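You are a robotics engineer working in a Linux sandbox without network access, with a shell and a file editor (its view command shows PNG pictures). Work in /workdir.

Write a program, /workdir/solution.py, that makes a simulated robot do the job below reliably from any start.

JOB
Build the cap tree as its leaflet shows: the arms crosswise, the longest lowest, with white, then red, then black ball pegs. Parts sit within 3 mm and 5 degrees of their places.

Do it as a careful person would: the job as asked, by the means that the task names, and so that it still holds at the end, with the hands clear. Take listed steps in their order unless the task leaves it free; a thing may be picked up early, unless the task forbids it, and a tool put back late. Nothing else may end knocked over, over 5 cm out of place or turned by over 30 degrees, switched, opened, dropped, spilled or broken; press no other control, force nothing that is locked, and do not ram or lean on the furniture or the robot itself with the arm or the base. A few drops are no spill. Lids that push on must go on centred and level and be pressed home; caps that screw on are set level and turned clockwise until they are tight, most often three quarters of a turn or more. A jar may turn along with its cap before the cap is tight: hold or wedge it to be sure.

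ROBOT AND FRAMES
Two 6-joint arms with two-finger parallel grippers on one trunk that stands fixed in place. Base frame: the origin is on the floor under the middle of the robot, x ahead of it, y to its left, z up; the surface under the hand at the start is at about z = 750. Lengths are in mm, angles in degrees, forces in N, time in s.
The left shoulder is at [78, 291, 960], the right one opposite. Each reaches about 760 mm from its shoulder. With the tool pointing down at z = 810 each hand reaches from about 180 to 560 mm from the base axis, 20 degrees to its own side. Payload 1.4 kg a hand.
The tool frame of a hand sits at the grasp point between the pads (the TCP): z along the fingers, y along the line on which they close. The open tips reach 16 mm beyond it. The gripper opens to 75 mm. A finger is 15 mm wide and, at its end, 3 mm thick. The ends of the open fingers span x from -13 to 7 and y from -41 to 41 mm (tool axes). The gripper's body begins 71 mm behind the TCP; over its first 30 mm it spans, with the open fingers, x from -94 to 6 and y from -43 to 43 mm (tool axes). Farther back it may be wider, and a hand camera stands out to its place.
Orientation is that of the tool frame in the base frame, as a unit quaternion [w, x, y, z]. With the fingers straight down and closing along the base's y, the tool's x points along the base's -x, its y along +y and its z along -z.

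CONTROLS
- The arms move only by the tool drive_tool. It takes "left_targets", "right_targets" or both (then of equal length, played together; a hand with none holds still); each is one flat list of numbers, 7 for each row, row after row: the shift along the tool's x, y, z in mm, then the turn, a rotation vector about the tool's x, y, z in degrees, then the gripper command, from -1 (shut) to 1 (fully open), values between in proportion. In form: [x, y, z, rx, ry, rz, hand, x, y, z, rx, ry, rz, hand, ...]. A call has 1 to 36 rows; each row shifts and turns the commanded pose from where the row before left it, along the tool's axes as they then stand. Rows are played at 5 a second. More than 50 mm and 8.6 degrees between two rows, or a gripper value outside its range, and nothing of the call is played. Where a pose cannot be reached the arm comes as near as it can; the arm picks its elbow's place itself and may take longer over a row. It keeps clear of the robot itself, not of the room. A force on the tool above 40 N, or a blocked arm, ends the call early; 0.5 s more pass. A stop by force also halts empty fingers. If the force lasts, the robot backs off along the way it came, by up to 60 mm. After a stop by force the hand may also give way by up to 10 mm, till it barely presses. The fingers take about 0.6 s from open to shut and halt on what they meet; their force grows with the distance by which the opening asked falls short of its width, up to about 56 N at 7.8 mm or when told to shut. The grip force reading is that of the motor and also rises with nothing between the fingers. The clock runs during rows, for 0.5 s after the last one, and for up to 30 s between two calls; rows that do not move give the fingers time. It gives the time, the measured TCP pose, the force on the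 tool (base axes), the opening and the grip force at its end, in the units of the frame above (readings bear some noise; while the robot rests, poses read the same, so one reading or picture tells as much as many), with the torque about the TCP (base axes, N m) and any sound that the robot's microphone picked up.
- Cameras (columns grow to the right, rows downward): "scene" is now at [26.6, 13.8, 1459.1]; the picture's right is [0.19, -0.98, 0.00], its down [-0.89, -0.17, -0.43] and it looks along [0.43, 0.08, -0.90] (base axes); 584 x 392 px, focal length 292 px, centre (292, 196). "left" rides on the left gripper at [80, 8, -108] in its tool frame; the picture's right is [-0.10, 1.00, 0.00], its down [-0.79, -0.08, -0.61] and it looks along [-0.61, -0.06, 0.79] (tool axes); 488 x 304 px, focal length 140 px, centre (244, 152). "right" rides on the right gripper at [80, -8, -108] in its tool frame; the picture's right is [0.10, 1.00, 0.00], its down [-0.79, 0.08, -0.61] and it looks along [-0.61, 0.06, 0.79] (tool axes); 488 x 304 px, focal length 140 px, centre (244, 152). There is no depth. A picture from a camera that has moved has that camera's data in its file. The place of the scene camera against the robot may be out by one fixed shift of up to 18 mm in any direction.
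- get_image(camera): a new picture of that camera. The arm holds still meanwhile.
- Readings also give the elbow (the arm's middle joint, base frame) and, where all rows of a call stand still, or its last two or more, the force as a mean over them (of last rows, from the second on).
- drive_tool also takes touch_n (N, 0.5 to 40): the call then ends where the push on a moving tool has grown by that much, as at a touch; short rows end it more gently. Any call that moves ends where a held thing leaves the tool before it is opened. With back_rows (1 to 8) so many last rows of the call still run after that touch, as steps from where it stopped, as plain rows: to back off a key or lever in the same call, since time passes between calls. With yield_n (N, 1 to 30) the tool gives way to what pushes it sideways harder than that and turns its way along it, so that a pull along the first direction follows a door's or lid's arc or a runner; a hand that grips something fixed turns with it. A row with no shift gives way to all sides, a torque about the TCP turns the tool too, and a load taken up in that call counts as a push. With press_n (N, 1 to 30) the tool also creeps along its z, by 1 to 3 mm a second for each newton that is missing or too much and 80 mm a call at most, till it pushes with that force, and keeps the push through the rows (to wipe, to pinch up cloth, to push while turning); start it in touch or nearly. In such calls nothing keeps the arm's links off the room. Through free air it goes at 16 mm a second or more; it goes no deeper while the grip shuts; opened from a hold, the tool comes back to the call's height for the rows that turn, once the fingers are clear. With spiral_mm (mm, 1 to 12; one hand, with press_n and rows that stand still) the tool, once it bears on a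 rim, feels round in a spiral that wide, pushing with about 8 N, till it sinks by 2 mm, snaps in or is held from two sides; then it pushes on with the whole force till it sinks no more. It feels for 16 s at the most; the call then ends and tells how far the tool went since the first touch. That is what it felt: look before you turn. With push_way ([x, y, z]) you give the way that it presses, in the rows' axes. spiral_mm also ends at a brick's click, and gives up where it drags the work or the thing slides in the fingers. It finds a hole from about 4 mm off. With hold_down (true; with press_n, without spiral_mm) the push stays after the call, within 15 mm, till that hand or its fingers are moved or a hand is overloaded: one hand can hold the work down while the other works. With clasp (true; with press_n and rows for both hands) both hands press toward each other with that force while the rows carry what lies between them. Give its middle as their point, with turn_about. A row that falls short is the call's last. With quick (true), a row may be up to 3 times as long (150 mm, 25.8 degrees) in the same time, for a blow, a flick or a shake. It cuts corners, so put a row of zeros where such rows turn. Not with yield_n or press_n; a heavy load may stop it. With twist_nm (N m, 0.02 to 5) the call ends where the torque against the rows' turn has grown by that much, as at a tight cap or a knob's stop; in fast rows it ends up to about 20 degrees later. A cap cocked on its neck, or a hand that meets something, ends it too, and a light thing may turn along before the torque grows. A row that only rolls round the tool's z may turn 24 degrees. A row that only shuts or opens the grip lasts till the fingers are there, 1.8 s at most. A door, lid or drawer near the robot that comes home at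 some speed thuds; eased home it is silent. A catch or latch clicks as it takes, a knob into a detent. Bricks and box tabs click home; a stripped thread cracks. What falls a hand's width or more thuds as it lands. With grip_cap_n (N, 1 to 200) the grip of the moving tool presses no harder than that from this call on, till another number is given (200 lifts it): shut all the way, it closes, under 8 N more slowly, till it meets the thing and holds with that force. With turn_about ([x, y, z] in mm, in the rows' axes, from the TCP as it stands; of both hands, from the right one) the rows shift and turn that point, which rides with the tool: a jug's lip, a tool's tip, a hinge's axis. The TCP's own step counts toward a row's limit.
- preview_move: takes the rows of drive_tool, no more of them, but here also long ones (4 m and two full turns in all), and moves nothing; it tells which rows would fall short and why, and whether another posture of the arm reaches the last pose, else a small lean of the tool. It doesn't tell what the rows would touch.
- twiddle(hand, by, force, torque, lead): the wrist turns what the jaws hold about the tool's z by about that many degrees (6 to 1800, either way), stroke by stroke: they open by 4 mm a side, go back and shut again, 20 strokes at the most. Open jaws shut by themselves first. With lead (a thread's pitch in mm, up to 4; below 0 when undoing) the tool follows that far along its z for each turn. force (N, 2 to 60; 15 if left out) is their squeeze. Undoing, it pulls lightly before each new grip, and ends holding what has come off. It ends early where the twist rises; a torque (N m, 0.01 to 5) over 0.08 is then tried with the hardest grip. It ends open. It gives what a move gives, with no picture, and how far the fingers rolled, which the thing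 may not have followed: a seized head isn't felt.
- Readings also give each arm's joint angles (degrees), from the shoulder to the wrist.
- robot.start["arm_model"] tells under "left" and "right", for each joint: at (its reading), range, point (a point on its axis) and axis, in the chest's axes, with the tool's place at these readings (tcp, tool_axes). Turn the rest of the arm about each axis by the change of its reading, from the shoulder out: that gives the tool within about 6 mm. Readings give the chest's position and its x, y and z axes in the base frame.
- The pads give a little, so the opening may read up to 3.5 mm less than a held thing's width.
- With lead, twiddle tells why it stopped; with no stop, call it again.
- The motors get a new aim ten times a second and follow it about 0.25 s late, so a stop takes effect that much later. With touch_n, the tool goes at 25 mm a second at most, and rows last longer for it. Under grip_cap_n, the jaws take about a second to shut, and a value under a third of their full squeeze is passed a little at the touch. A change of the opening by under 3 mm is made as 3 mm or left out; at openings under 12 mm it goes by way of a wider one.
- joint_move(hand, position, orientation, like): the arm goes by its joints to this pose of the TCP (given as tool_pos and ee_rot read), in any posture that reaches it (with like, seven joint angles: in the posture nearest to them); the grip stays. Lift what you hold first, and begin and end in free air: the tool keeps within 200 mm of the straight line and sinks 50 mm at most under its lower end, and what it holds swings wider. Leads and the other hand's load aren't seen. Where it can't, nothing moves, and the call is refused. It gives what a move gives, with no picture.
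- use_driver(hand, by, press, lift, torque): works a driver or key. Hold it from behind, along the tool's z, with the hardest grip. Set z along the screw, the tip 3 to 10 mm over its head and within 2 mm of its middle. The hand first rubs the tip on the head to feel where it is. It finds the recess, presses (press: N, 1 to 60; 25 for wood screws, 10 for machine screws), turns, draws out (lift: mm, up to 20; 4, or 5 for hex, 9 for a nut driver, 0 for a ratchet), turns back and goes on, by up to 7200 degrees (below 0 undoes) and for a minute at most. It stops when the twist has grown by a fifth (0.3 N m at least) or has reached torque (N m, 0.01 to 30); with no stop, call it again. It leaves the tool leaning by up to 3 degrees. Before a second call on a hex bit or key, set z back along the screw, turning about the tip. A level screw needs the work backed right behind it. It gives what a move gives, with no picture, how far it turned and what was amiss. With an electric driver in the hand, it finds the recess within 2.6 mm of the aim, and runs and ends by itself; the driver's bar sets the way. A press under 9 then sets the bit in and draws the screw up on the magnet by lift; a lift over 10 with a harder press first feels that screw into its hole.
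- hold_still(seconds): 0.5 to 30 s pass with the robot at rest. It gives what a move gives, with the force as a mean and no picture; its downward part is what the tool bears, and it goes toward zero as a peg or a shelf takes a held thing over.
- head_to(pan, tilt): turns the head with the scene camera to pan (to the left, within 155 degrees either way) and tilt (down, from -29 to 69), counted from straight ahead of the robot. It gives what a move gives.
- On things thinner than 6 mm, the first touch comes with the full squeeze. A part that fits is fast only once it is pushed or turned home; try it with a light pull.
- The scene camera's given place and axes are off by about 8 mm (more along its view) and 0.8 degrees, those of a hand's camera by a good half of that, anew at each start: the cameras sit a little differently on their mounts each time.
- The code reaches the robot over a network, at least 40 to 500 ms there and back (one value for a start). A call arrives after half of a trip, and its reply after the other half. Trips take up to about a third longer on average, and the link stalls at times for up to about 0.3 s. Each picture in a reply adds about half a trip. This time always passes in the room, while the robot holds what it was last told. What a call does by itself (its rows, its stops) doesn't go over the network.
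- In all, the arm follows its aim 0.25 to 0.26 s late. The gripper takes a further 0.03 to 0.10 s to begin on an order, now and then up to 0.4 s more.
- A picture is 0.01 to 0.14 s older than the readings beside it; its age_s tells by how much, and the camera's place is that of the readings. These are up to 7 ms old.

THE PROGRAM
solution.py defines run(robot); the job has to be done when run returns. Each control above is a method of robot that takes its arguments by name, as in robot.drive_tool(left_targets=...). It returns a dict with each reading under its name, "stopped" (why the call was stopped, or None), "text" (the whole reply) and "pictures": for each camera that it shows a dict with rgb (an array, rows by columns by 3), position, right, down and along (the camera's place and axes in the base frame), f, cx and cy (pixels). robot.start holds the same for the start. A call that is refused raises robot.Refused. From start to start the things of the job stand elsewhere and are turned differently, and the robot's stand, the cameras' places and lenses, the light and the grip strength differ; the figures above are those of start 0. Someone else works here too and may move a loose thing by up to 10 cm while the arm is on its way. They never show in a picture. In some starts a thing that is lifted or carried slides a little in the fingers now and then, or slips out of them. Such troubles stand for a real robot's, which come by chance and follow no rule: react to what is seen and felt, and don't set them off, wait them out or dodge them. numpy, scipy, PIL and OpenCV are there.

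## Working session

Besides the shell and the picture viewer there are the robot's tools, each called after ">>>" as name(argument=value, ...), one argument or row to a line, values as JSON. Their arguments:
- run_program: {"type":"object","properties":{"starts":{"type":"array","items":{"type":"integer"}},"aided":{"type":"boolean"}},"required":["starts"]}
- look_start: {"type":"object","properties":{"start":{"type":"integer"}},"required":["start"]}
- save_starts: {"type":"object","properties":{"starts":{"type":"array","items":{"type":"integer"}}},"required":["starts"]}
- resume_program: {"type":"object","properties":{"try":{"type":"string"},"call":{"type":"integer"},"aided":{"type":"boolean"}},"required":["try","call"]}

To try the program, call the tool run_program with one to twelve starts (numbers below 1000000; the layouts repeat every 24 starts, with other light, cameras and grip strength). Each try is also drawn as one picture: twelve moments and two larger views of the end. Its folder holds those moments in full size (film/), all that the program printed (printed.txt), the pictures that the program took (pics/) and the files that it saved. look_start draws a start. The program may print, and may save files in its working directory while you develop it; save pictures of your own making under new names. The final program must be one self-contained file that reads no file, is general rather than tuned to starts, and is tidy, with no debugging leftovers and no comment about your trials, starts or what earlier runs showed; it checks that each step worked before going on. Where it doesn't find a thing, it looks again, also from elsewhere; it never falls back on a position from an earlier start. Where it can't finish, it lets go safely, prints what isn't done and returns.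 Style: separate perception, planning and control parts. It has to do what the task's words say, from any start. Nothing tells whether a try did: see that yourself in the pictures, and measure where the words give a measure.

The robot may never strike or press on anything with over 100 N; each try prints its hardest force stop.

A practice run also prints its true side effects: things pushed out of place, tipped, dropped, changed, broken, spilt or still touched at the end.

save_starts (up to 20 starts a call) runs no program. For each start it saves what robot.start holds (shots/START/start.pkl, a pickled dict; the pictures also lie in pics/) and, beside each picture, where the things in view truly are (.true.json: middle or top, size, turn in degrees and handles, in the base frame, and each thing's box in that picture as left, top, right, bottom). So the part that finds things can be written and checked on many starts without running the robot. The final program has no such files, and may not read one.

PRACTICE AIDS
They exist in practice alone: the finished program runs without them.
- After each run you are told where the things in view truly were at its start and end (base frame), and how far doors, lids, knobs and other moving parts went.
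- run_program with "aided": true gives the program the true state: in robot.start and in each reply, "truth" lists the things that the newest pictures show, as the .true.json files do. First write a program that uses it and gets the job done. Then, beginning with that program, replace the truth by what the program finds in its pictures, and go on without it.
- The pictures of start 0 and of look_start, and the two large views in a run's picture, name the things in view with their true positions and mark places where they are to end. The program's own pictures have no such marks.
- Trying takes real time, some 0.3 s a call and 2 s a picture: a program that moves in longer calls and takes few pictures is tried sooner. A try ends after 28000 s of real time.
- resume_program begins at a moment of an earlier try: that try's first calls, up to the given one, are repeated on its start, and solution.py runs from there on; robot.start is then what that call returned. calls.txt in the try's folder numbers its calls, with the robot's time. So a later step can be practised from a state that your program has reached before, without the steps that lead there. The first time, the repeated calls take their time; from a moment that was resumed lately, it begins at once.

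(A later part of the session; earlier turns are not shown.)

```bash
cd /workdir && cat src/j_arms.py src/d_belief.py src/l_scout.py
```

```text
# =============================================================================
# Control: the arms
# =============================================================================

# Only where the arm has met something do its soft joints trail by more than this (mm, degrees) with this force (N).
BUMP_LAG, BUMP_FORCE = np.array([9.0, 3.0]), 7.0
# Friction alone strains a free arm less than this; more means that a stop has shifted the robot's command.
FREE_STRAIN = 0.4


class Trouble(Exception):
    """A step did not go as planned."""


class Misplaced(Trouble):
    """A thing is not where it was believed to be."""


class Shifted(Trouble):
    """A thing has been found a little way from where the plan had it."""


class Arm:
    """Moves one hand. Poses given to it are where the tool is truly to be."""

    def __init__(self, robot, belief, hand):
        self.robot, self.belief, self.hand = robot, belief, hand
        self.aim, self.grip, self.force = tool_reading(robot.start, hand), 1.0, np.zeros(3)

    @property
    def tool(self):
        return self.belief.frame(self.hand)

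    @property
    def reading(self):
        return forward(self.hand, self.belief.joints[self.hand])[0]

    @property
    def opening(self):
        return self.belief.opening[self.hand]

    @property
    def upthrust(self):
        return self.force[2]

    @property
    def strain(self):
        """How far the tool trails its command, which counts less where no force shows. Above 1 it has met something."""
        lag = gap_between(self.reading, self.aim, self.reading[:3, 3])
        return (norm(lag.reshape(2, 3), axis=1) / BUMP_LAG).max() * (1 if norm(self.force) > BUMP_FORCE else 0.55)

    def play(self, aims, **options):
        """Send the commanded pose through the aims, a row each. Returns whether it was stopped."""
        for first in range(0, len(aims), 36):
            rows = []
            for aim in aims[first:first + 36]:
                step, self.aim = inv(self.aim) @ aim, aim
                rows += [*step[:3, 3], *rotvec(step[:3, :3]), self.grip]
            reply = self.robot.drive_tool(**{f"{self.hand}_targets": [float(x) for x in rows]}, **options)
            self.belief.read(reply)
            self.force = np.array(reply[f"{self.hand}_ft_force"])
            stopped = reply["stopped"] or any("out of reach" in key for key in reply)
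            self.reply = reply  #DBG
            note("play", self.hand, len(rows) // 7, options, "lag", gap_between(self.reading, self.aim, self.reading[:3, 3]), "F", np.array(reply[self.hand + "_ft_force"]), "gap", self.opening, stopped)  #DBG
            self.aim = self.reading if stopped else self.aim
            self._check_hold()
            if stopped:
                return True
        return False

    def _check_hold(self):
        for body in self.belief.riders(self.hand):
            if self.opening < WIDTH[body.kind] - 6:
                self.belief.forget(body)
                raise Misplaced(f"the {body.name} slipped out of the fingers")

    def follow(self, path, pace):
        """Go along a path of joint angles, at most `pace` mm a row. After a bump, go back some way."""
        if self.strain > FREE_STRAIN:
            self.aim = self.reading
        if self._trace(path, pace) or self.strain > 1:
            reached = norm((path - self.belief.joints[self.hand]) * JOINT_REACH, axis=1).argmin()
            self._trace(np.vstack([inverse(self.hand, self.aim), path[reached::-1][:6]]), 20.0)
            self.aim = self.reading
            raise Trouble(f"the {self.hand} arm met something on its way")

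    def _trace(self, path, pace):
        tools = forward(self.hand, path)[0]
        steps = [max(norm(b[:3, 3] - a[:3, 3]) / pace, norm(rotvec(a[:3, :3].T @ b[:3, :3])) / (pace / 5.5))
                 for a, b in zip(tools, tools[1:])]
        along = np.r_[0, np.cumsum(steps)]
        t = np.linspace(0, 1, int(1.25 * along[-1]) + 3)[1:]
        marks = along[-1] * (t - 0.25 * np.sin(2 * np.pi * t) / (2 * np.pi))
        q = np.stack([np.interp(marks, along, path[:, k]) for k in range(6)], -1)
        return self.play(forward(self.hand, q)[0])

    def _shift_aim(self, step, pace):
        n = int(max(norm(step[:3]) / pace, norm(step[3:]) / (pace / 4))) + 1
        return self.play([twist(step * k / n, self.aim[:3, 3]) @ self.aim for k in range(1, n + 1)])

    def push(self, T, pace):
        """Go straight to a pose nearby, by the difference to where the tool is now; it may touch something."""
        q = self.belief.joints_for(self.hand, T)
        if joint_margin(q) < 0.5:
            raise Trouble(f"the {self.hand} hand does not reach that far")
        return self._shift_aim(gap_between(self.reading, forward(self.hand, q)[0], self.reading[:3, 3]), pace)

    def slide(self, T, pace=10.0):
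        """Like `push`, through free room. After a bump, go back."""
        before, strain = self.reading, self.strain
        if self.push(T, pace) or self.strain > max(1, strain + 0.25):
            self._shift_aim(gap_between(self.aim, before, self.aim[:3, 3]), pace)
            self.aim = self.reading
            raise Trouble(f"the {self.hand} hand met something")

    def settle(self, T, within=0.5, tries=3):
        """Go to a pose nearby and correct for the joints' friction."""
        for _ in range(tries):
            self.slide(T)
            off = gap_between(self.tool, T, T[:3, 3])
            if max(norm(off[:3]), norm(off[3:])) < within or self.strain > 0.7:
                break

    def wiggle(self, radius):
        """Send the command once round a small level circle, and back to its middle."""
        self.play([shifted(self.aim, rot(turn * Z) @ X * radius) for turn in range(0, 361, 45)] + [self.aim])

    def relax(self):
        """Take the command back to where the tool is."""
        self._shift_aim(gap_between(self.aim, self.reading, self.aim[:3, 3]), 10.0)

    def ease_off(self):
        """Take back the command that presses the tool down."""
        self._shift_aim(np.r_[0, 0, max(self.reading[2, 3] - self.aim[2, 3] - 1, 0), 0, 0, 0], 10.0)

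    def set_opening(self, opening):
        self.grip = float(np.clip(2 * opening / FULL_OPENING - 1, -1, 1))
        self.play([self.aim] * 3)


# =============================================================================
# Perception: what is believed about the robot and the things
# =============================================================================

ARM_ERRORS = {"base": spread(7, 1.2), "joints": np.diag([1.0, 2, 2, 2, 2, 2]) ** 2, "flange": spread(2, 0.5),
              "drift": spread(1.5, 0.25), "mount": spread(4, 0.6)}
ORIGIN = np.zeros(3)


def tool_reading(reply, hand):
    w, x, y, z = reply[f"{hand}_ee_rot"]
    return pose(Rotation.from_quat([x, y, z, w]).as_matrix(), reply[f"{hand}_tool_pos"])


def to_base(T, centre, pivot):
    """Matrix that restates a twist about `centre` of frame T as one about the pivot in base axes."""
    return carry_over(pivot - apply(T, centre)) @ np.kron(np.eye(2), T[:3, :3])


class Belief:
    """A Kalman filter over the poses of the things and the errors of the arms and cameras.

    Each source of error has six terms. `sway` says how they move a frame: a hand, a camera
    ("camera", name) or a body.
    """

    def __init__(self, start):
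        self.P, self.slots, self.error, self.bodies = np.zeros((0, 0)), {}, {}, []
        self.joints, self.opening, self.mount = {}, {}, {}
        for hand in SIDE:
            for name, covariance in ARM_ERRORS.items():
                self._open((hand, name), covariance)
            self.mount[hand] = inv(tool_reading(start, hand)) @ camera_pose(start["pictures"][hand])
        self._open(("scene", "mount"), spread(13, 1.0))
        self.mount["scene"] = camera_pose(start["pictures"]["scene"])
        self.read(start)

    def _open(self, key, covariance):
        n = len(self.P)
        self.slots[key], self.error[key] = slice(n, n + 6), np.zeros(6)
        self.P = np.pad(self.P, (0, 6))
        self.P[n:, n:] = covariance

    def add(self, body, covariance, seen_by=None):
        """Take in a body; the covariance is about its centre, in base axes, as against `seen_by`."""
        self._open(body, np.zeros((6, 6)))
        self.bodies.append(body)
        if seen_by:
            self._restate(body, self.sway(seen_by, body.centre))
        self.loosen(body, covariance)

    def forget(self, body):
        self.bodies.remove(body)
        gone = self.slots.pop(body)
        self.P = np.delete(np.delete(self.P, gone, 0), gone, 1)
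        self.slots = {key: slice(6 * k, 6 * k + 6) for k, key in enumerate(self.slots)}

    def loosen(self, body, covariance):
        """Allow for the body having moved by a twist about its centre (base axes)."""
        A = np.kron(np.eye(2), body.T[:3, :3].T)
        self.P[self.slots[body], self.slots[body]] += A @ covariance @ A.T

    def _restate(self, body, sway):
        F = np.eye(len(self.P))
        F[self.slots[body]] = np.kron(np.eye(2), body.T[:3, :3].T) @ sway
        self.P = F @ self.P @ F.T

    def attach(self, body, parent):
        """Let the body ride with another parent from now on."""
        self._restate(body, self.sway(body, body.centre) - self.sway(parent, body.centre))
        body.parent, body.local = parent, inv(self.frame(parent)) @ body.T

    def displace(self, body, T, covariance):
        """Take in that the body has moved, to about T."""
        body.local = inv(self.frame(body.parent)) @ T
        self._refresh()
        self.loosen(body, covariance)

    def family(self, body):
        """The body and all that it bears."""
        return [body] + [member for rider in self.riders(body) for member in self.family(rider)]

    def of_kind(self, name):
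        return [body for body in self.bodies if name in (body.name, body.kind)]

    def riders(self, parent):
        return [body for body in self.bodies if body.parent == parent]

    # ---- the arms

    def read(self, reply):
        for hand in SIDE:
            self.opening[hand] = reply[f"{hand}_finger_gap"]
            self.moved(hand, tool_reading(reply, hand))

    def moved(self, hand, reading):
        q, drift = inverse(hand, reading), self.slots[hand, "drift"]
        keep = np.exp(-norm(q - self.joints.get(hand, q)) / 30)
        self.P[drift] *= keep
        self.P[:, drift] *= keep
        self.P[drift, drift] += (1 - keep ** 2) * ARM_ERRORS["drift"]
        self.error[hand, "drift"] *= keep
        self.joints[hand] = q
        self._refresh()

    def _ends(self, hand):
        return (twist(self.error[hand, "base"], SHOULDER[hand]),
                twist(self.error[hand, "flange"] + self.error[hand, "drift"], ORIGIN))

    def arm(self, hand, q):
        """Like `forward`, but where the arm truly is at these joint readings."""
        base, flange = self._ends(hand)
        T, places, axes = forward(hand, q + self.error[hand, "joints"])
        return base @ T @ flange, apply(base, places), axes @ base[:3, :3].T

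    def joints_for(self, hand, T):
        """The joint readings at which the tool truly is at T."""
        base, flange = self._ends(hand)
        return inverse(hand, inv(base) @ T @ inv(flange)) - self.error[hand, "joints"]

    # ---- frames

    def frame(self, frame):
        if frame is None:
            return np.eye(4)
        if isinstance(frame, Body):
            return self.frame(frame.parent) @ frame.local
        if frame in SIDE:
            return self.arm(frame, self.joints[frame])[0]
        name = frame[1]
        return self.frame(name if name in SIDE else None) @ self.mount[name] @ twist(self.error[name, "mount"], ORIGIN)

    def sway(self, frame, pivot):
        """The frame's twist about the pivot for each error term."""
        H = np.zeros((6, len(self.P)))
        if isinstance(frame, Body):
            H = self.sway(frame.parent, pivot)
            H[:, self.slots[frame]] = to_base(frame.T, frame.shape.centre, pivot)
        elif frame in SIDE:
            T, places, axes = self.arm(frame, self.joints[frame])
            H[:, self.slots[frame, "base"]] = carry_over(pivot - SHOULDER[frame])
            H[:, self.slots[frame, "joints"]] = np.c_[np.radians(np.cross(axes, pivot - places)), axes].T
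            H[:, self.slots[frame, "flange"]] = H[:, self.slots[frame, "drift"]] = to_base(T, ORIGIN, pivot)
        elif frame is not None:
            name = frame[1]
            H = self.sway(name if name in SIDE else None, pivot)
            H[:, self.slots[name, "mount"]] = to_base(self.frame(frame), ORIGIN, pivot)
        return H

    def between(self, frame, other, pivot):
        """Sway and covariance of one frame against another."""
        H = self.sway(frame, pivot) - self.sway(other, pivot)
        return H, H @ self.P @ H.T

    def _refresh(self):
        for body in self.bodies:
            body.T = self.frame(body)

    # ---- learning

    def learn(self, H, information, pull, floor):
        """Take in a measured twist H x, given in information form, with a floor under its noise."""
        soften = np.linalg.inv(np.eye(len(H)) + information @ floor)
        information, pull = soften @ information, soften @ pull
        gain = self.P @ H.T @ np.linalg.inv(np.eye(len(H)) + information @ H @ self.P @ H.T)
        change = gain @ pull
        self.P = self.P - gain @ information @ H @ self.P
        self.P = (self.P + self.P.T) / 2
        for key, slot in self.slots.items():
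            if isinstance(key, Body):
                key.local = key.local @ twist(change[slot], key.shape.centre)
            else:
                self.error[key] += change[slot]
        self._refresh()

    def settle(self, H, values, deviations):
        """Take in that H x has these values, each within its deviation."""
        weights = np.diag(np.asarray(deviations, float) ** -2)
        self.learn(H, weights, weights @ values, 0 * weights)


# =============================================================================
# Control: looking for the parts
# =============================================================================

HEAD_POSES = [(0, 60), (0, 50), (15, 66), (-15, 66)]
# Points of the board's frame that each hand looks at on its tour.
TOURS = {"left": [(0, 90, 0), (30, 250, 0)], "right": [(-30, -130, 0), (50, -300, 0)]}
# Distance and slope of the camera's sight.
TOUR_VIEW, CLOSE_VIEW = (350.0, 78.0), (215.0, 52.0)


class Scout:
    """Finds the things, and finds them again when they have been moved.

    `decoys` are things that look like parts while none is missing; `vain` counts the latest surveys that fell short.
    """

    def __init__(self, rig):
        self.rig, self.belief, self.tracker = rig, rig.belief, rig.tracker
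        self.views, self.decoys, self.surveys, self.vain = [], [], 0, 0
        self.rng = np.random.default_rng(0)

    def missing(self):
        return list((Counter(PART_NAMES) - Counter(body.name for body in self.belief.bodies)).elements())

    def survey(self, places):
        """Look over the table with all cameras: drop what is gone, find what is missing, map the rest."""
        rig, scatter = self.rig, 45.0 * min(self.surveys, 2)
        if self.vain > 1:
            self._drop_doubtful()
        self.surveys += 1
        self.views = [self.overview()]
        self._drop_gone()
        for body in self._find([name for name in self.missing() if name == "foot" or name in ARM_LENGTH]):
            if body.merit > 0.6:
                self._take_in(body)
        self._map_clutter()
        for hand, points in TOURS.items():
            for point in apply(self.tracker.board.T, points) + at_level(self.rng.uniform(-1, 1, (2, 2)) * scatter, 0):
                self.views += filter(None, [rig.view_of(point, *TOUR_VIEW, hands=[hand])])
        self._drop_gone()
        for place in places:
            known = self.belief.bodies
            if place.name in self.missing() and place.part not in known and place.base in known:
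                self._find_seated(place)
        self._complete(self.decoys if self.vain < 4 else [])
        self.vain = self.vain + 1 if self.missing() else 0
        if not self.vain and not self.decoys:
            self.decoys = self._find(["block", "top"])

    def overview(self):
        """A view from the head, with the hands out of the way."""
        rig = self.rig
        for hand in SIDE:
            rig.park(hand)
        if self.belief.bodies:
            return rig.look("scene")
        for pan, tilt in HEAD_POSES:
            rig.robot.head_to(pan=pan, tilt=tilt)
            view = rig.picture("scene")
            T = find_board(view)
            if T is not None:
                self.belief.add(Body("board", T), spread(6, 1), ("camera", "scene"))
                self.tracker.rest_on_ground(self.tracker.board)
                return self.tracker.absorb(view)
        raise Trouble("the board was not found")

    def _find(self, names, ruled_out=()):
        return find_parts(self.tracker.renew(self.views), self.belief.bodies + list(ruled_out), names)

    def _take_in(self, body):
        self.belief.add(body, rest_spread(body), self.tracker.board)
        self.tracker.rest_on_ground(body)
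        debug_body(self.rig, "take in %.2f" % body.merit, body)  #DBG

    def _drop_doubtful(self):
        """Forget the loose parts that were never plain to see: one of them may have been taken for another."""
        for body in [body for body in self.belief.bodies if body.parent is None and body.merit < 0.68]:
            if body.kind in ("block", "top", "peg"):
                self.belief.forget(body)

    def _drop_gone(self):
        """Forget the bodies that most views show not to be there any more, with all that they bear."""
        for body in self.belief.bodies[1:]:
            family = self.belief.family(body)
            fits = [view.fits[member] for view in self.views for member in family if member in view.fits]
            fits = [fit for fit in fits if fit.pixels > 60 and (fit.size > 5 or fit.colour < 0.2)]
            if body in self.belief.bodies and fits and np.mean([fit.colour * fit.found for fit in fits]) < 0.12:
                note("gone", body.name, body.centre)  #DBG
                if body.kind == "foot" and self.belief.riders(body):
                    self._find_tree(body)
                else:
                    for member in family[::-1]:
                        self.belief.forget(member)
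        self.rig.misses.clear()

    def _find_tree(self, foot):
        """Find the foot again, with all that it bears."""
        family = self.belief.family(foot)
        views, others = self.tracker.renew(self.views), [body for body in self.belief.bodies if body not in family]
        fits = []
        for guess, yaw in product(rank_parts(views, others, [foot.name])[:2], range(-90, 90, 6)):
            motion = twist(np.r_[guess.centre - foot.centre, 0, 0, yaw], foot.centre)
            fit = fit_things(views, [(body.shape, motion @ body.T) for body in family], guess.centre,
                             spread((4, 4, 1), (0.3, 0.3, 4)), [body.solid for body in others])
            fits.append((fit.score, fit.quality, fit.motion @ motion @ foot.T))
        _, quality, T = max(fits, key=lambda fit: fit[0], default=(0, 0, None))
        if quality < 0.45:
            raise Misplaced("the tree was not found")
        self.belief.displace(foot, T, spread((3, 3, 0.5), (0.2, 0.2, 2)))
        for view in views:
            view.fits = {body: fit for body, fit in view.fits.items() if body not in family}

    def _find_seated(self, place):
        """Take in a missing part if it turns out to be at this place of the tree."""
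        views, others = self.tracker.renew(self.views), [body.solid for body in self.belief.bodies]
        body = Body(place.name, place.seat)
        fit = fit_things(views, [body.solid], body.centre, spread((2, 2, 5), 3), others)
        body = Body(place.name, fit.motion @ body.T)
        shares, pixels = np.transpose([colour_match(view, body, others) for view in views])
        if fit.quality > 0.5 and shares @ pixels > 0.4 * pixels.sum():
            self.belief.add(body, spread(2, 3), place.base)
            self.tracker.adopt(place)

    def _map_clutter(self):
        clutter = Clutter()
        clutter.carve(self.tracker.renew(self.views), self.belief.bodies)
        self.rig.space.set_clutter(clutter)
        self.clutter = clutter  #DBG

    def _complete(self, ruled_out):
        """Take in the parts that are plain to see, and inspect the doubtful candidates."""
        for _ in range(5):
            found = self._find(self.missing(), ruled_out)
            doubtful = [b for b in found if b.merit < 0.62 or angle(b.axis, Z) > 12 or b.colour == "black"]
            for body in found:
                if body not in doubtful:
                    self._take_in(body)
            self._map_clutter()
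            ruled_out = ruled_out + [body for body in doubtful if not self._inspect(body)]
            if not found or not self.missing():
                break
        self._map_clutter()

    def _inspect(self, suspect):
        """Look closely at a candidate from two sides, and take in the missing part that lies there, if any."""
        close = []
        for _ in range(2):
            close += filter(None, [self.rig.view_of(suspect.centre, *CLOSE_VIEW, avoid=close)])
        views = self.tracker.renew(close if len(close) > 1 else close + self.views)
        self.views += close
        names = [name for name in self.missing() if Body(name, np.eye(4)).colour == suspect.colour]
        best = rank_parts(views, self.belief.bodies, names, suspect)[:1]
        if best and best[0].merit > max(0.59 - 0.03 * self.vain, 0.5):
            self._take_in(best[0])
            return True
        return False
```

```bash
cd /workdir && cat src/e_tracking.py && grep -n "FEEL\|lower\|MISS" runs/026_start18/log.txt | head -30
```

```text
# =============================================================================
# Perception: following the known things from picture to picture
# =============================================================================

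BOARD_POINTS = np.array(list(product(range(-165, 170, 15), range(-300, 305, 15), [8.5])), float)
# A part that has slid home is nearer to its seat than this, and one that has stuck is farther (mm, degrees).
SEATED = np.array([4.5, 8.0])
# The foot's post shows its heading poorly (degrees); once it bears an arm, the arm is the better guide.
POST_DOUBT = 1.0, 20.0


def sight_noise(view, body):
    """What a fit can't be trusted on: a fraction of a pixel, and the range told from a small outline."""
    sight = body.centre - view.eye
    distance, radius = norm(sight), body.shape.radius
    pixel = distance / view.f
    range_noise = 0.25 * pixel * max(1.0, distance / radius)
    noise = spread(0.15 * pixel, np.degrees(0.25 * pixel / radius))
    noise[:3, :3] += np.outer(sight, sight) * (range_noise / distance) ** 2
    return noise


def colour_match(view, body, blockers):
    """The share of the body's visible surface that has its colour, and the size of that in pixels."""
    shape = body.shape
    points, normals = apply(body.T, shape.skin + 0.5 * shape.normals), shape.normals @ body.T[:3, :3].T
    sight = view.eye - points
    facing = (normals * sight).sum(1) / norm(sight, axis=1)
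    points = points[(facing > 0.4) & view.sees(points, list(blockers) + [body.solid])]
    if not len(points):
        return 0.0, 0.0
    uv, depth = view.project(points)
    return view.sample(uv, view.shares[body.colour]).mean(), ((6 * view.f / depth) ** 2).sum()


class Tracker:
    """Brings pictures into the belief."""

    def __init__(self, belief):
        self.belief, self.board_tone = belief, {}
        self.finger_fits = dict.fromkeys(SIDE, 0)

    @property
    def board(self):
        return self.belief.of_kind("board")[0]

    def frame(self, camera, picture):
        """The view of a new picture, with the robot masked out."""
        belief, view = self.belief, View(camera, picture)
        if camera in SIDE:
            belief.moved(camera, view.T @ inv(belief.mount[camera]))
            self._fit_fingers(view)
        else:
            belief.mount[camera] = view.T
        self._mask_robot(view)
        return view

    def absorb(self, view):
        """Learn from a view. Its `fits` then tell how each body in sight matched."""
        self._register(view)
        self._sort_colours(view)
        order = sorted(self.belief.bodies, key=lambda b: -b.shape.radius)
        view.fits = {body: self.measure(view, body) for body in order if body.parent not in SIDE}
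        view.anchor = inv(self.board.T) @ view.T
        return view

    def renew(self, views):
        """Bring earlier views in line with where the board is now believed to be."""
        for view in views:
            view.T = self.board.T @ view.anchor
        return views

    def rest_on_ground(self, body):
        """Take in that a body which stands about upright on the table or the board does so exactly."""
        base, board = body.T[:3, 3], self.board
        ground, level, deviations = None, TABLE_Z, (0.3, 0.03, 0.03)
        if body is not board:
            sole = body.shape.skin[body.shape.skin[:, 2] < 0.5]
            outside = board.distance(at_level(apply(body.T, sole)[:, :2], board.T[2, 3] + 4))
            on_board, off_board = (outside < 0).mean() > 0.6, outside.min() > 2
            in_rack = min(norm((apply(board.T, [*hole, 0]) - base)[:2]) for hole in RACK_HOLES) < 9
            ground, deviations = board, (0.3, 0.2, 0.2)
            level = board.T[2, 3] + 8 * on_board + 2 * (in_rack and body.kind == "peg")
            if not (on_board or off_board) or abs(base[2] - level) > 6 or angle(body.axis, Z) > 12:
                return
            if body.kind == "peg":
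                deviations = (0.3, 0.5, 0.5)
        H = self.belief.between(body, ground, base)[0][2:5]
        self.belief.settle(H, np.r_[level - base[2], rotvec(turn_onto(body.axis, Z))[:2]], deviations)

    def adopt(self, place):
        """If a loose part sits home at a place of the tree, make it that place's part. Returns whether one does."""
        place.part = None
        if place.base in self.belief.bodies:
            for body in self.belief.of_kind(place.name):
                if body.parent is None and (norm(place.offset(body, place.seat).reshape(2, 3), axis=1) < SEATED).all():
                    place.part = body
                    self.belief.attach(body, place.base)
                    self.rest_in_seat(place)
                    return True
        return False

    def rest_in_seat(self, place):
        """Take in that a seated part has no more play against its base than the fit leaves."""
        part, seat = place.part, place.seat
        H = self.belief.between(part, place.base, seat[:3, 3])[0][:5]
        play = np.array([0.5, 0.5, 0.3, 0.4, 0.4]) * (2 if part.kind == "peg" else 1)
        self.belief.settle(H, -place.offset(part, seat)[:5], play)

    def rest_in_jaws(self, body):
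        """Take in that the faces of a squared part lie flat on the pads; one that was gripped askew may have turned."""
        belief, tool = self.belief, self.belief.frame(body.parent)[:3, :3]
        faces = np.vstack([body.T[:3, :3].T, -body.T[:3, :3].T])
        askew = rotvec(turn_onto(faces[(faces @ tool[:, 1]).argmax()], tool[:, 1]))
        belief.loosen(body, spread(norm(askew) / 10, norm(askew) / 2.5))
        note("   askew", body.name, askew @ tool)  #DBG
        if norm(askew) < 7:
            H = belief.between(body, body.parent, body.centre)[0][3:]
            belief.settle(tool.T[::2] @ H, tool.T[::2] @ askew, (1.0, 1.0))

    def _aim(self, view):
        view.T = self.belief.frame(("camera", view.camera))

    def _mask_robot(self, view):
        self._aim(view)
        view.mask_shape(CHEST, CHEST_MARGIN, [body for body in self.belief.bodies if body.kind != "board"])
        for hand in SIDE:
            T, places, axes = self.belief.arm(hand, self.belief.joints[hand])
            opening = self.belief.opening[hand]
            if hand == view.camera:
                for hull in gripper_hulls(opening):
                    view.paint(view.free, apply(T, hull), 0)
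            else:
                spheres = gripper_spheres(opening)
                view.mask_spheres(apply(T, spheres[:, :3]), spheres[:, 3] + 6)
                view.mask_spheres(*link_spheres(places, axes))

    def _fit_fingers(self, view):
        """Find how the camera sits on its gripper, from the first pictures of the empty fingers."""
        belief, hand = self.belief, view.camera
        if self.finger_fits[hand] >= 5 or belief.riders(hand) or belief.opening[hand] < 30:
            return
        self._aim(view)
        T = belief.frame(hand)
        H, S = belief.between(hand, ("camera", hand), T[:3, 3])
        ends = finger_edges(belief.opening[hand])
        fit = Fit([view], lambda _, motion: [apply(motion @ T, p) for p in ends], T[:3, 3], S + spread(1, 0.2))
        if fit.quality > 0.6:
            self.finger_fits[hand] += 1
            belief.learn(H, fit.information, fit.pull, spread((1, 1, 2.5), 1, T[:3, :3]))

    def _register(self, view):
        """Place the camera against all the things at rest, taken as one."""
        belief = self.belief
        self._aim(view)
        H, S = belief.between(self.board, ("camera", view.camera), view.eye)
        resting = [body.solid for body in belief.bodies if body.parent not in SIDE]
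        carried = [body.solid for body in belief.bodies if body.parent in SIDE]
        fit = fit_things([view], resting, view.eye, 1.5 * S + spread(1, 0.2), carried)
        view.registration = fit  #DBG
        if fit.size > 20 and fit.quality > 0.3:
            belief.learn(H, fit.information, fit.pull, spread(2, 0.4))
        self._aim(view)

    def _sort_colours(self, view):
        points = apply(self.board.T, BOARD_POINTS)
        steep = view.eye[2] - points[:, 2] > 0.6 * norm(view.eye - points, axis=1)
        points = points[steep & view.sees(points, [body.solid for body in self.belief.bodies])]
        if len(points) > 150 or (len(points) and view.camera not in self.board_tone):
            self.board_tone[view.camera] = np.median(view.sample(view.project(points)[0], view.tones), 0)
        view.sort_colours(self.board_tone.get(view.camera, self.board_tone["scene"]), self.board)

    def match(self, view, body, slack=0.0):
        """Fit one body where it is expected, give or take `slack`."""
        belief = self.belief
        self._aim(view)
        H, S = belief.between(body, ("camera", view.camera), body.centre)
        others = [other.solid for other in belief.bodies if other is not body]
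        fit = fit_things([view], [body.solid], body.centre, 2 * S + spread(0.7, 0.3) + slack, others)
        fit.sway, fit.strayed = H, fit.misfit(S + 3 * sight_noise(view, body)) > 4.5
        fit.colour, fit.pixels = colour_match(view, Body(body.name, fit.motion @ body.T), others)
        plain = fit.colour > 0.2 or body.kind == "board" or (fit.size > 9 and fit.quality > 0.7)
        fit.found = fit.size > 5 and fit.quality > 0.4 and plain
        return fit

    def measure(self, view, body, fit=None):
        """Learn from a good match of one body. One that is far off is put down to the body having moved."""
        fit = fit or self.match(view, body)
        if fit.found:
            if fit.strayed and body.kind != "board":
                self.belief.loosen(body, np.outer(fit.twist, fit.twist) + np.diag(fit.twist ** 2) / 4)
            noise = sight_noise(view, body)
            if body.kind == "foot":
                noise[5, 5] += POST_DOUBT[bool(self.belief.riders(body))] ** 2
            self.belief.learn(fit.sway, fit.information, fit.pull, noise)
            self._aim(view)
        return fit

    def recapture(self, view, body, slack, tries=24, shift=(0, 0, 0)):
        """Look for a body, with all that it bears, that may have moved by as much as `slack`, or just by `shift`.

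        The belief changes only where another pose matches clearly better. Returns whether it did.
        """
        belief, pivot = self.belief, body.centre
        family = belief.family(body)
        others = [other.solid for other in belief.bodies if other not in family]
        near = 2 * belief.between(body, ("camera", view.camera), pivot)[1] + spread(0.7, 0.3)
        self._aim(view)

        def attempt(motion, prior):
            fit = fit_things([view], [(b.shape, motion @ b.T) for b in family], apply(motion, pivot), prior, others)
            return fit.score, fit.quality, fit.motion @ motion

        here = attempt(np.eye(4), near)
        guesses = np.random.default_rng(0).multivariate_normal(np.zeros(6), slack, tries)
        guesses[0] = *shift, 0, 0, 0
        score, quality, motion = max((attempt(twist(d, pivot), near + slack / 8) for d in guesses), key=lambda a: a[0])
        colour = colour_match(view, Body(body.name, motion @ body.T), others)[0]
        moved = score > here[0] + 4 + 0.15 * abs(here[0]) and quality > max(0.5, here[1] + 0.08) and colour > 0.3
        note("   recapture", body.name, "here %.1f %.2f" % here[:2], "best %.1f %.2f c%.2f" % (score, quality, colour), gap_between(body.T, motion @ body.T, pivot), moved)  #DBG
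        if moved:
            finer = [attempt(twist(d / 3, apply(motion, pivot)) @ motion, near) for d in guesses[1:13]]
            motion = max([(score, quality, motion)] + finer, key=lambda a: a[0])[2]
            belief.displace(body, motion @ body.T, slack / 30)
            self.measure(view, body)
        return moved
71:   lower 3.39 4.09
73:   lower -0.50 1.75
132:MISS long arm 0 0 0
153:MISS long arm 0 0 0
172:MISS long arm -1.80 0 0
192:   lower 19.24 22.84
196:   FEEL [-0.4 -0.6 21.7 -0.1 -0.1  1.2] true [98.0, -81.0]
256:MISS block 0 0 0
276:MISS block 0 0 0
296:MISS block -1.80 0 0
318:   lower 4.62 6.78
320:   lower -0.22 0.01
381:   lower 2.41 2.53
383:   lower -0.50 -0.85
444:   lower 0.44 -0.08
446:   lower -0.50 -0.08
517:   lower 2.39 1.47
519:   lower -0.50 -0.23
597:   lower 19.84 19.14
599:   lower 12.14 13.55
601:   lower 6.55 5.75
603:   lower -0.50 0.05
663:   lower 4.47 4.29
665:   lower -0.50 0.48
734:   lower -0.50 0.40
793:MISS red peg 0 0 0
814:   lower -0.50 -0.80
869:   lower 2.77 3.82
871:   lower -0.50 0.42
931:   lower 18.83 19.11
```

```bash
cd /workdir && cat src/b_robot.py | head -0; sed -n 150,303p src/a_geometry.py
```

```text
        low = np.min([c - h for _, c, h in solids], 0)
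        high = np.max([c + h for _, c, h in solids], 0)
        self.centre = (low + high) / 2 if centre is None else np.array(centre, float)
        self.radius = norm(np.maximum(high - self.centre, self.centre - low))
        self.height = high[2]
        self.skin, self.normals = self._skin(max(7.0, self.radius / 14))
        self.hulls = [c + h * CORNERS[kind] for kind, c, h in solids]

    def distance(self, points):
        """Signed distance of points (in the shape's frame) from the surface."""
        out = np.full(points.shape[:-1], np.inf)
        for kind, c, h in self.solids:
            p = points - c
            if kind == "ball":
                out = np.minimum(out, norm(p, axis=-1) - h[0])
                continue
            if kind == "box":
                q = np.abs(p) - h
            else:
                q = np.stack([np.hypot(p[..., 0], p[..., 1]) - h[0], np.abs(p[..., 2]) - h[2]], -1)
            out = np.minimum(out, norm(np.maximum(q, 0), axis=-1) + np.minimum(q.max(-1), 0))
        return out

    def blocks(self, points, eye, shrink=0.4):
        """Which of the straight lines from the points to the eye pass through the shape."""
        hit = np.zeros(len(points), bool)
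        d = eye - points
        d = np.where(np.abs(d) < 1e-9, 1e-9, d)
        for kind, c, h in self.solids:
            o, h = points - c, h - shrink
            first, last = np.zeros(len(points)), np.ones(len(points))
            n = {"box": 0, "cylinder": 2, "ball": 3}[kind]
            if n < 3:
                a, b = (-h[n:] - o[:, n:]) / d[:, n:], (h[n:] - o[:, n:]) / d[:, n:]
                first = np.maximum(first, np.minimum(a, b).max(1))
                last = np.minimum(last, np.maximum(a, b).min(1))
            if n:
                dd, od = (d[:, :n] ** 2).sum(1), (d[:, :n] * o[:, :n]).sum(1)
                root = np.sqrt(np.maximum(od ** 2 - dd * ((o[:, :n] ** 2).sum(1) - h[0] ** 2), 0))
                first, last = np.maximum(first, (-od - root) / dd), np.minimum(last, (root - od) / dd)
            hit |= first < last
        return hit

    def outline(self, eye, step):
        """Edges and contours as seen from the eye, as pieces of about `step` radians."""
        pieces = []

        def line(a, b):
            size, length = step * max(norm((a + b) / 2 - eye), 30), norm(b - a)
            margin = min(0.2, size / 6 / length)
            t = np.linspace(margin, 1 - margin, int(np.clip(round(length / size), 1, 40)) + 1)
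            points = a + t[:, None] * (b - a)
            pieces.append((points[:-1], points[1:]))

        def circle(c, u, v, r):
            n = int(np.clip(round(2 * np.pi * r / (step * norm(c - eye))), 10, 60))
            t = np.arange(n)[:, None] * 2 * np.pi / n
            middle, half = c + r * (np.cos(t) * u + np.sin(t) * v), (np.cos(t) * v - np.sin(t) * u) * r * np.pi / n
            pieces.append((middle - half, middle + half))

        for kind, c, h in self.solids + self.rims:
            sight = eye - c
            if kind == "box":
                for k in np.flatnonzero(h):
                    u, v, w = np.roll(np.eye(3), -k, 0)
                    for a, b in product({-h @ v, h @ v}, {-h @ w, h @ w}):
                        line(c + a * v + b * w - h[k] * u, c + a * v + b * w + h[k] * u)
            elif kind == "cylinder":
                for z in {-h[2], h[2]}:
                    circle(c + z * Z, X, Y, h[0])
                if h[2] > 0 and norm(sight[:2]) > h[0]:
                    for side in (1, -1):
                        t = np.arctan2(sight[1], sight[0]) + side * np.arccos(h[0] / norm(sight[:2]))
                        middle = c + h[0] * (np.cos(t) * X + np.sin(t) * Y)
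                        line(middle - h[2] * Z, middle + h[2] * Z)
            else:
                w, sine = unit(sight), min(h[0] / norm(sight), 0.99)
                u = unit(np.cross(w, np.eye(3)[np.argmin(np.abs(w))]))
                circle(c + w * h[0] * sine, u, np.cross(w, u), h[0] * np.sqrt(1 - sine ** 2))
        return np.vstack([p[0] for p in pieces]), np.vstack([p[1] for p in pieces])

    def _skin(self, step):
        """Points spread over the surface, with their normals."""
        points, normals = [], []
        for kind, c, h in self.solids:
            cells = [int(max(2, round(2 * x / step))) for x in h]
            for k, side in product(range(3), (1, -1)):
                axes = [[side] if i == k else (np.arange(n) + 0.5) * 2 / n - 1 for i, n in enumerate(cells)]
                p = np.array(list(product(*axes)), float)
                n = np.tile(side * np.eye(3)[k], (len(p), 1))
                if kind == "ball":
                    p = n = p / norm(p, axis=1)[:, None]
                elif kind == "cylinder":
                    p[:, :2] *= (np.abs(p[:, :2]).max(1) / np.maximum(norm(p[:, :2], axis=1), 1e-9))[:, None]
                    n = n if k == 2 else p * [1, 1, 0]
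                points.append(c + p * h)
                normals.append(n)
        points, normals = np.vstack(points), np.vstack(normals)
        normals /= norm(normals, axis=1)[:, None]
        outside = self.distance(points + 0.5 * normals) > 0.2
        return points[outside], normals[outside]


# The kit. Every shape has its origin under its middle and z along its axis.
TABLE_Z, BOARD_Z = 750.0, 758.0
TIMBER, ARM_THICK, TENON, TENON_LENGTH, SOCKET = 33.8, 14.0, 15.8, 32.0, 17.0
PIN_LENGTH, HOLE_RADIUS, HOLE_INSET = 13.0, 5.5, 16.0
ARM_LENGTH = {"long arm": 320.0, "medium arm": 260.0, "short arm": 200.0}
RACK_HOLES = [(x, y) for x in (-125.0, -53.0, 19.0) for y in (-165.0, -240.0)]


def arm_shape(length):
    holes = [cylinder(HOLE_RADIUS, ARM_THICK, ARM_THICK, s * (length / 2 - HOLE_INSET)) for s in (1, -1)]
    return Shape([box(length, TIMBER, 0, ARM_THICK)], holes + [box(SOCKET, SOCKET, ARM_THICK, ARM_THICK)])


SHAPES = {name: arm_shape(length) for name, length in ARM_LENGTH.items()}
SHAPES.update(
    board=Shape([box(350, 620, 0, 8), box(196, 125, 8, 23, -53, -202.5)],
                [cylinder(HOLE_RADIUS, 23, 23, x, y) for x, y in RACK_HOLES]),
    foot=Shape([cylinder(84, 0, 25.3), box(TIMBER, TIMBER, 25.7, 90), box(TENON, TENON, 90, 122)]),
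    block=Shape([box(TIMBER, TIMBER, 0, 72), box(TENON, TENON, 72, 104)], [box(SOCKET, SOCKET, 0, 0)], (0, 0, 42)),
    peg=Shape([ball(18.95, 42), cylinder(10.5, PIN_LENGTH, 27), cylinder(4.2, 0, PIN_LENGTH)], centre=(0, 0, 42)),
    top=Shape([ball(23.85, 52), box(TIMBER, TIMBER, 0, 32)], [box(SOCKET, SOCKET, 0, 0)], (0, 0, 40)))


class Body:
    """A thing at pose `T`. Its `parent` is None, the hand that holds it or the body that bears it.

    `merit` tells how plainly it was seen when it was found.
    """

    def __init__(self, name, T):
        self.name, self.T, self.parent, self.local, self.merit = name, T, None, T, 1.0
        self.kind = name.split()[-1]
        self.shape = SHAPES["peg" if self.kind == "peg" else name]
        self.colour = {"board": "board", "arm": "walnut", "peg": name.split()[0]}.get(self.kind, "timber")

    @property
    def centre(self):
        return apply(self.T, self.shape.centre)

    @property
    def axis(self):
        return self.T[:3, 2]

    @property
    def solid(self):
        return self.shape, self.T

    def distance(self, points):
        return self.shape.distance(apply(inv(self.T), points))
```

```bash
cd /workdir && sed -n 160,215p runs/026_start18/log.txt | cut -c1-260
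```

```text
   watch long arm off [-1.   1.5 35.2 -0.3 -0.1 -0.5] bt 0.3 true 0 relerr [-1.  -2.6 -0.8  2.5 -2.2]
play left 1 {} lag [ 1.2 -0.7  0.2  0.2 -0.2 -0.1] F [ 0.3 -0.5 -0.2] gap 33.50 False
play left 1 {} lag [ 1.  -0.6 -0.2 -0.1  0.1 -0.2] F [-3.   1.  -1.6] gap 33.50 False
play left 1 {} lag [ 0.5 -1.6 -0.4 -0.1 -0.1 -0.4] F [ 0.   0.  -0.7] gap 33.50 False
play left 1 {} lag [ 1.2 -1.6  0.6 -0.2 -0.2 -0.1] F [ 0.8 -0.3 -0.2] gap 33.50 False
   ready long arm off [-0.7  1.8 34.1  0.1  0.1 -0.3] bt 0.3 true 0 relerr [-1.7 -4.4 -0.9  2.7 -1.9]
play left 4 {} lag [ 1.1 -1.7 -4.2 -0.3 -0.1  0.1] F [-0.7  2.1 13.5] gap 33.50 False
   probe long arm off [ 0.2  1.9 30.7  0.1 -0.1 -0.2] bt 0.3 true 0 relerr [-0.8 -4.2 -1.3  2.8 -1.9]
look 25 left t324 reg 0.76 bb:82/50 ff:65/88 tt:75/86 rp:71/92 bp:88/63
   recapture long arm here 34.7 0.85 best 36.6 0.86 c0.87 [-0.   2.   1.5  0.4 -0.7  0. ] False
   in hand q0.85 c0.88 [ 0.   1.6  1.4  0.3 -0.6  0.1] False
   watch long arm off [ 0.7  3.  31.3  0.  -0.  -0.3] bt 0.3 true 0 relerr [-0.4 -3.2 -0.7  2.7 -2. ]
MISS long arm -1.80 0 0
   rim long arm off [ 0.7  3.  31.3  0.  -0.  -0.3] bt 0.3 true 0 relerr [-0.4 -3.2 -0.7  2.7 -2. ]
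play left 3 {} lag [ 1.  -1.3  1.2 -0.3 -0.1  0.1] F [-0.3  0.2 -1.3] gap 33.50 False
play left 1 {} lag [ 1.6 -0.9  1.  -0.4 -0.3 -0.2] F [-1.4  1.1 -1.6] gap 33.50 False
look 26 left t329 reg 0.76 bb:83/49 ff:71/94 tt:64/87 rp:79/90 bp:85/66
   recapture long arm here 33.2 0.86 best 34.9 0.88 c0.85 [-0.1  4.5  2.   0.2 -1.1  0.2] False
   in hand q0.86 c0.88 [ 0.1  0.9  1.4  0.3 -0.4  0.1] False
   watch long arm off [-0.8 -0.4 35.1 -0.   0.2  0.2] bt 0.3 true 0 relerr [-0.7 -2.6 -0.9  2.2 -1.9]
play left 1 {} lag [ 1.2 -2.3  0.7 -0.  -0.2 -0.4] F [ 0.9 -0.4 -1.6] gap 33.50 False
play left 1 {} lag [ 0.9 -1.6  0.3  0.1 -0.3 -0.4] F [-0.8  1.4 -0.7] gap 33.50 False
play left 1 {} lag [ 1.  -1.4  0.1  0.  -0.3 -0.2] F [-0.9  1.1 -1.2] gap 33.50 False
play left 1 {} lag [ 0.9 -1.1 -0.4 -0.  -0.4 -0. ] F [-1.6  1.1 -0.9] gap 33.50 False
   ready long arm off [ 0.  -2.1 35.4  0.1  0.  -0.2] bt 0.3 true 0 relerr [ 0.2 -3.2 -0.6  2.8 -1.9]
play left 4 {} lag [ 0.7  0.5 -0.7  0.1 -0.  -0.2] F [-0.6 -0.1  0.2] gap 33.50 False
   probe long arm off [ 0.3 -3.5 26.4 -0.2 -0.3  0.2] bt 0.3 true 0 relerr [ 0.4 -3.6 -0.6  2.2 -2. ]
look 27 left t339 reg 0.76 bb:82/53 ff:68/93 tt:69/87 rp:83/90 bp:88/65
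   recapture long arm here 31.2 0.84 best 33.3 0.84 c0.88 [ 0.4 -1.1  1.5  0.4 -0.5  0.1] False
   in hand q0.84 c0.87 [ 0.3 -0.8  1.5  0.3 -0.4  0.1] False
   watch long arm off [-0.6 -2.7 26.2 -0.2 -0.4  0.2] bt 0.3 true 0 relerr [-0.5 -2.8 -0.8  2.2 -2.1]
play left 3 {} lag [ 0.6  0.7 -4.2  0.4 -0.2 -0.9] F [-2.3  0.8 12.4] gap 33.50 False
   lower 19.24 22.84
play left 1 {} lag [ 0.4  0.8 -1.5  0.4 -0.2 -0.9] F [-2.7  0.8  3.6] gap 33.50 False
play left 3 {} lag [ 0.3  0.6  0.5  0.4 -0.1  1. ] F [ 1.5 -2.1 -0.9] gap 33.50 False
look 28 left t350 reg 0.78 bb:84/50 ff:70/92 tt:78/87 rp:92/90 bp:86/64
   FEEL [-0.4 -0.6 21.7 -0.1 -0.1  1.2] true [98.0, -81.0]
play left 1 {} lag [ 0.1  0.7  0.1  0.1 -0.1  0.2] F [ 0.3 -1.5 -0.5] gap 33.50 False
play left 2 {} lag [-0.1  0.4  0.2  0.3  0.1 -0.2] F [-1.4 -0.1 -0.9] gap 33.50 False
   down long arm off [-0.1 -1.  21.5 -0.4 -0.3  0.2] bt 0.3 true 0 relerr [-0.1 -1.2  0.5  1.2 -2.1]
play left 3 {} lag [-0.   0.3  0.2  0.   0.2 -0.3] F [-0.9  1.  -0.4] gap 51.50 False
play left 6 {} lag [-0.1 -1.9  0.8 -0.5  0.2 -0.3] F [-1.5  0.7 -0.5] gap 51.50 False
look 29 left t361 reg 0.73 bb:85/58 la:84/92 ff:64/96 bb:81/43 tt:59/86 wp:52/52 rp:74/90 bp:84/63
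   recapture long arm here 50.3 0.84 best 44.4 0.83 c0.93 [-0.   0.2  0.2 -0.1  0.1  0. ] False
   after long arm off [ 0.  -1.   0.4 -0.5  0.7  1. ] bt 0.3 true 0 relerr [ 0.2 -1.1  0.4  0.9  0.5]
PLAN bb 0.0 wp 0.0 wp 0.2 ma 0.3 bb 0.1 rp 0.9 rp 1.3 sa 5.7 tt 0.4 bp 0.1 bp 2.0
MOVE block [486.7 205.4 800.1] left cost 0.0 direct griptilt 29 op 51 z [ 50.  -3. -87.] [  6. -49. -87.]
play left 3 {} lag [-0.8 -2.2  0.3 -0.5  0.2 -0.3] F [ 0.3 -1.1 -0.8] gap 51.50 False
play left 18 {} lag [ 0.7 -0.7 -0.8  0.1 -0.1  0.1] F [ 1.1 -1.4  0.5] gap 51.50 False
look 30 left t381 reg 0.78 bb:91/55 ma:95/66 sa:89/94 bb:85/85 tt:79/64 bp:76/77
   recapture block here 41.1 0.85 best 43.1 0.86 c0.86 [ 1.2 -0.2 -0.6 -0.2  0.   1.1] False
   confirm q0.85 c0.86 block [486.7 204.4 800.2] tilt 0 err [-0.1  1.8  0.2 -0.5  0.1]
play left 4 {} lag [ 0.5 -0.7 -0.7  0.3  0.1  0.1] F [0.7 0.4 0.3] gap 51.50 False
play left 1 {} lag [ 0.8 -1.5  0.1  0.1 -0.1 -0.2] F [-3.2  0.4 -0.5] gap 51.50 False
look 31 left t384 reg 0.78 bb:86/58 ma:95/59 sa:91/95 bb:81/83 bp:80/72
   recapture block here 46.8 0.82 best 46.5 0.82 c0.83 [ 0.4 -0.2 -0.2 -0.3  0.1  0.4] False
```

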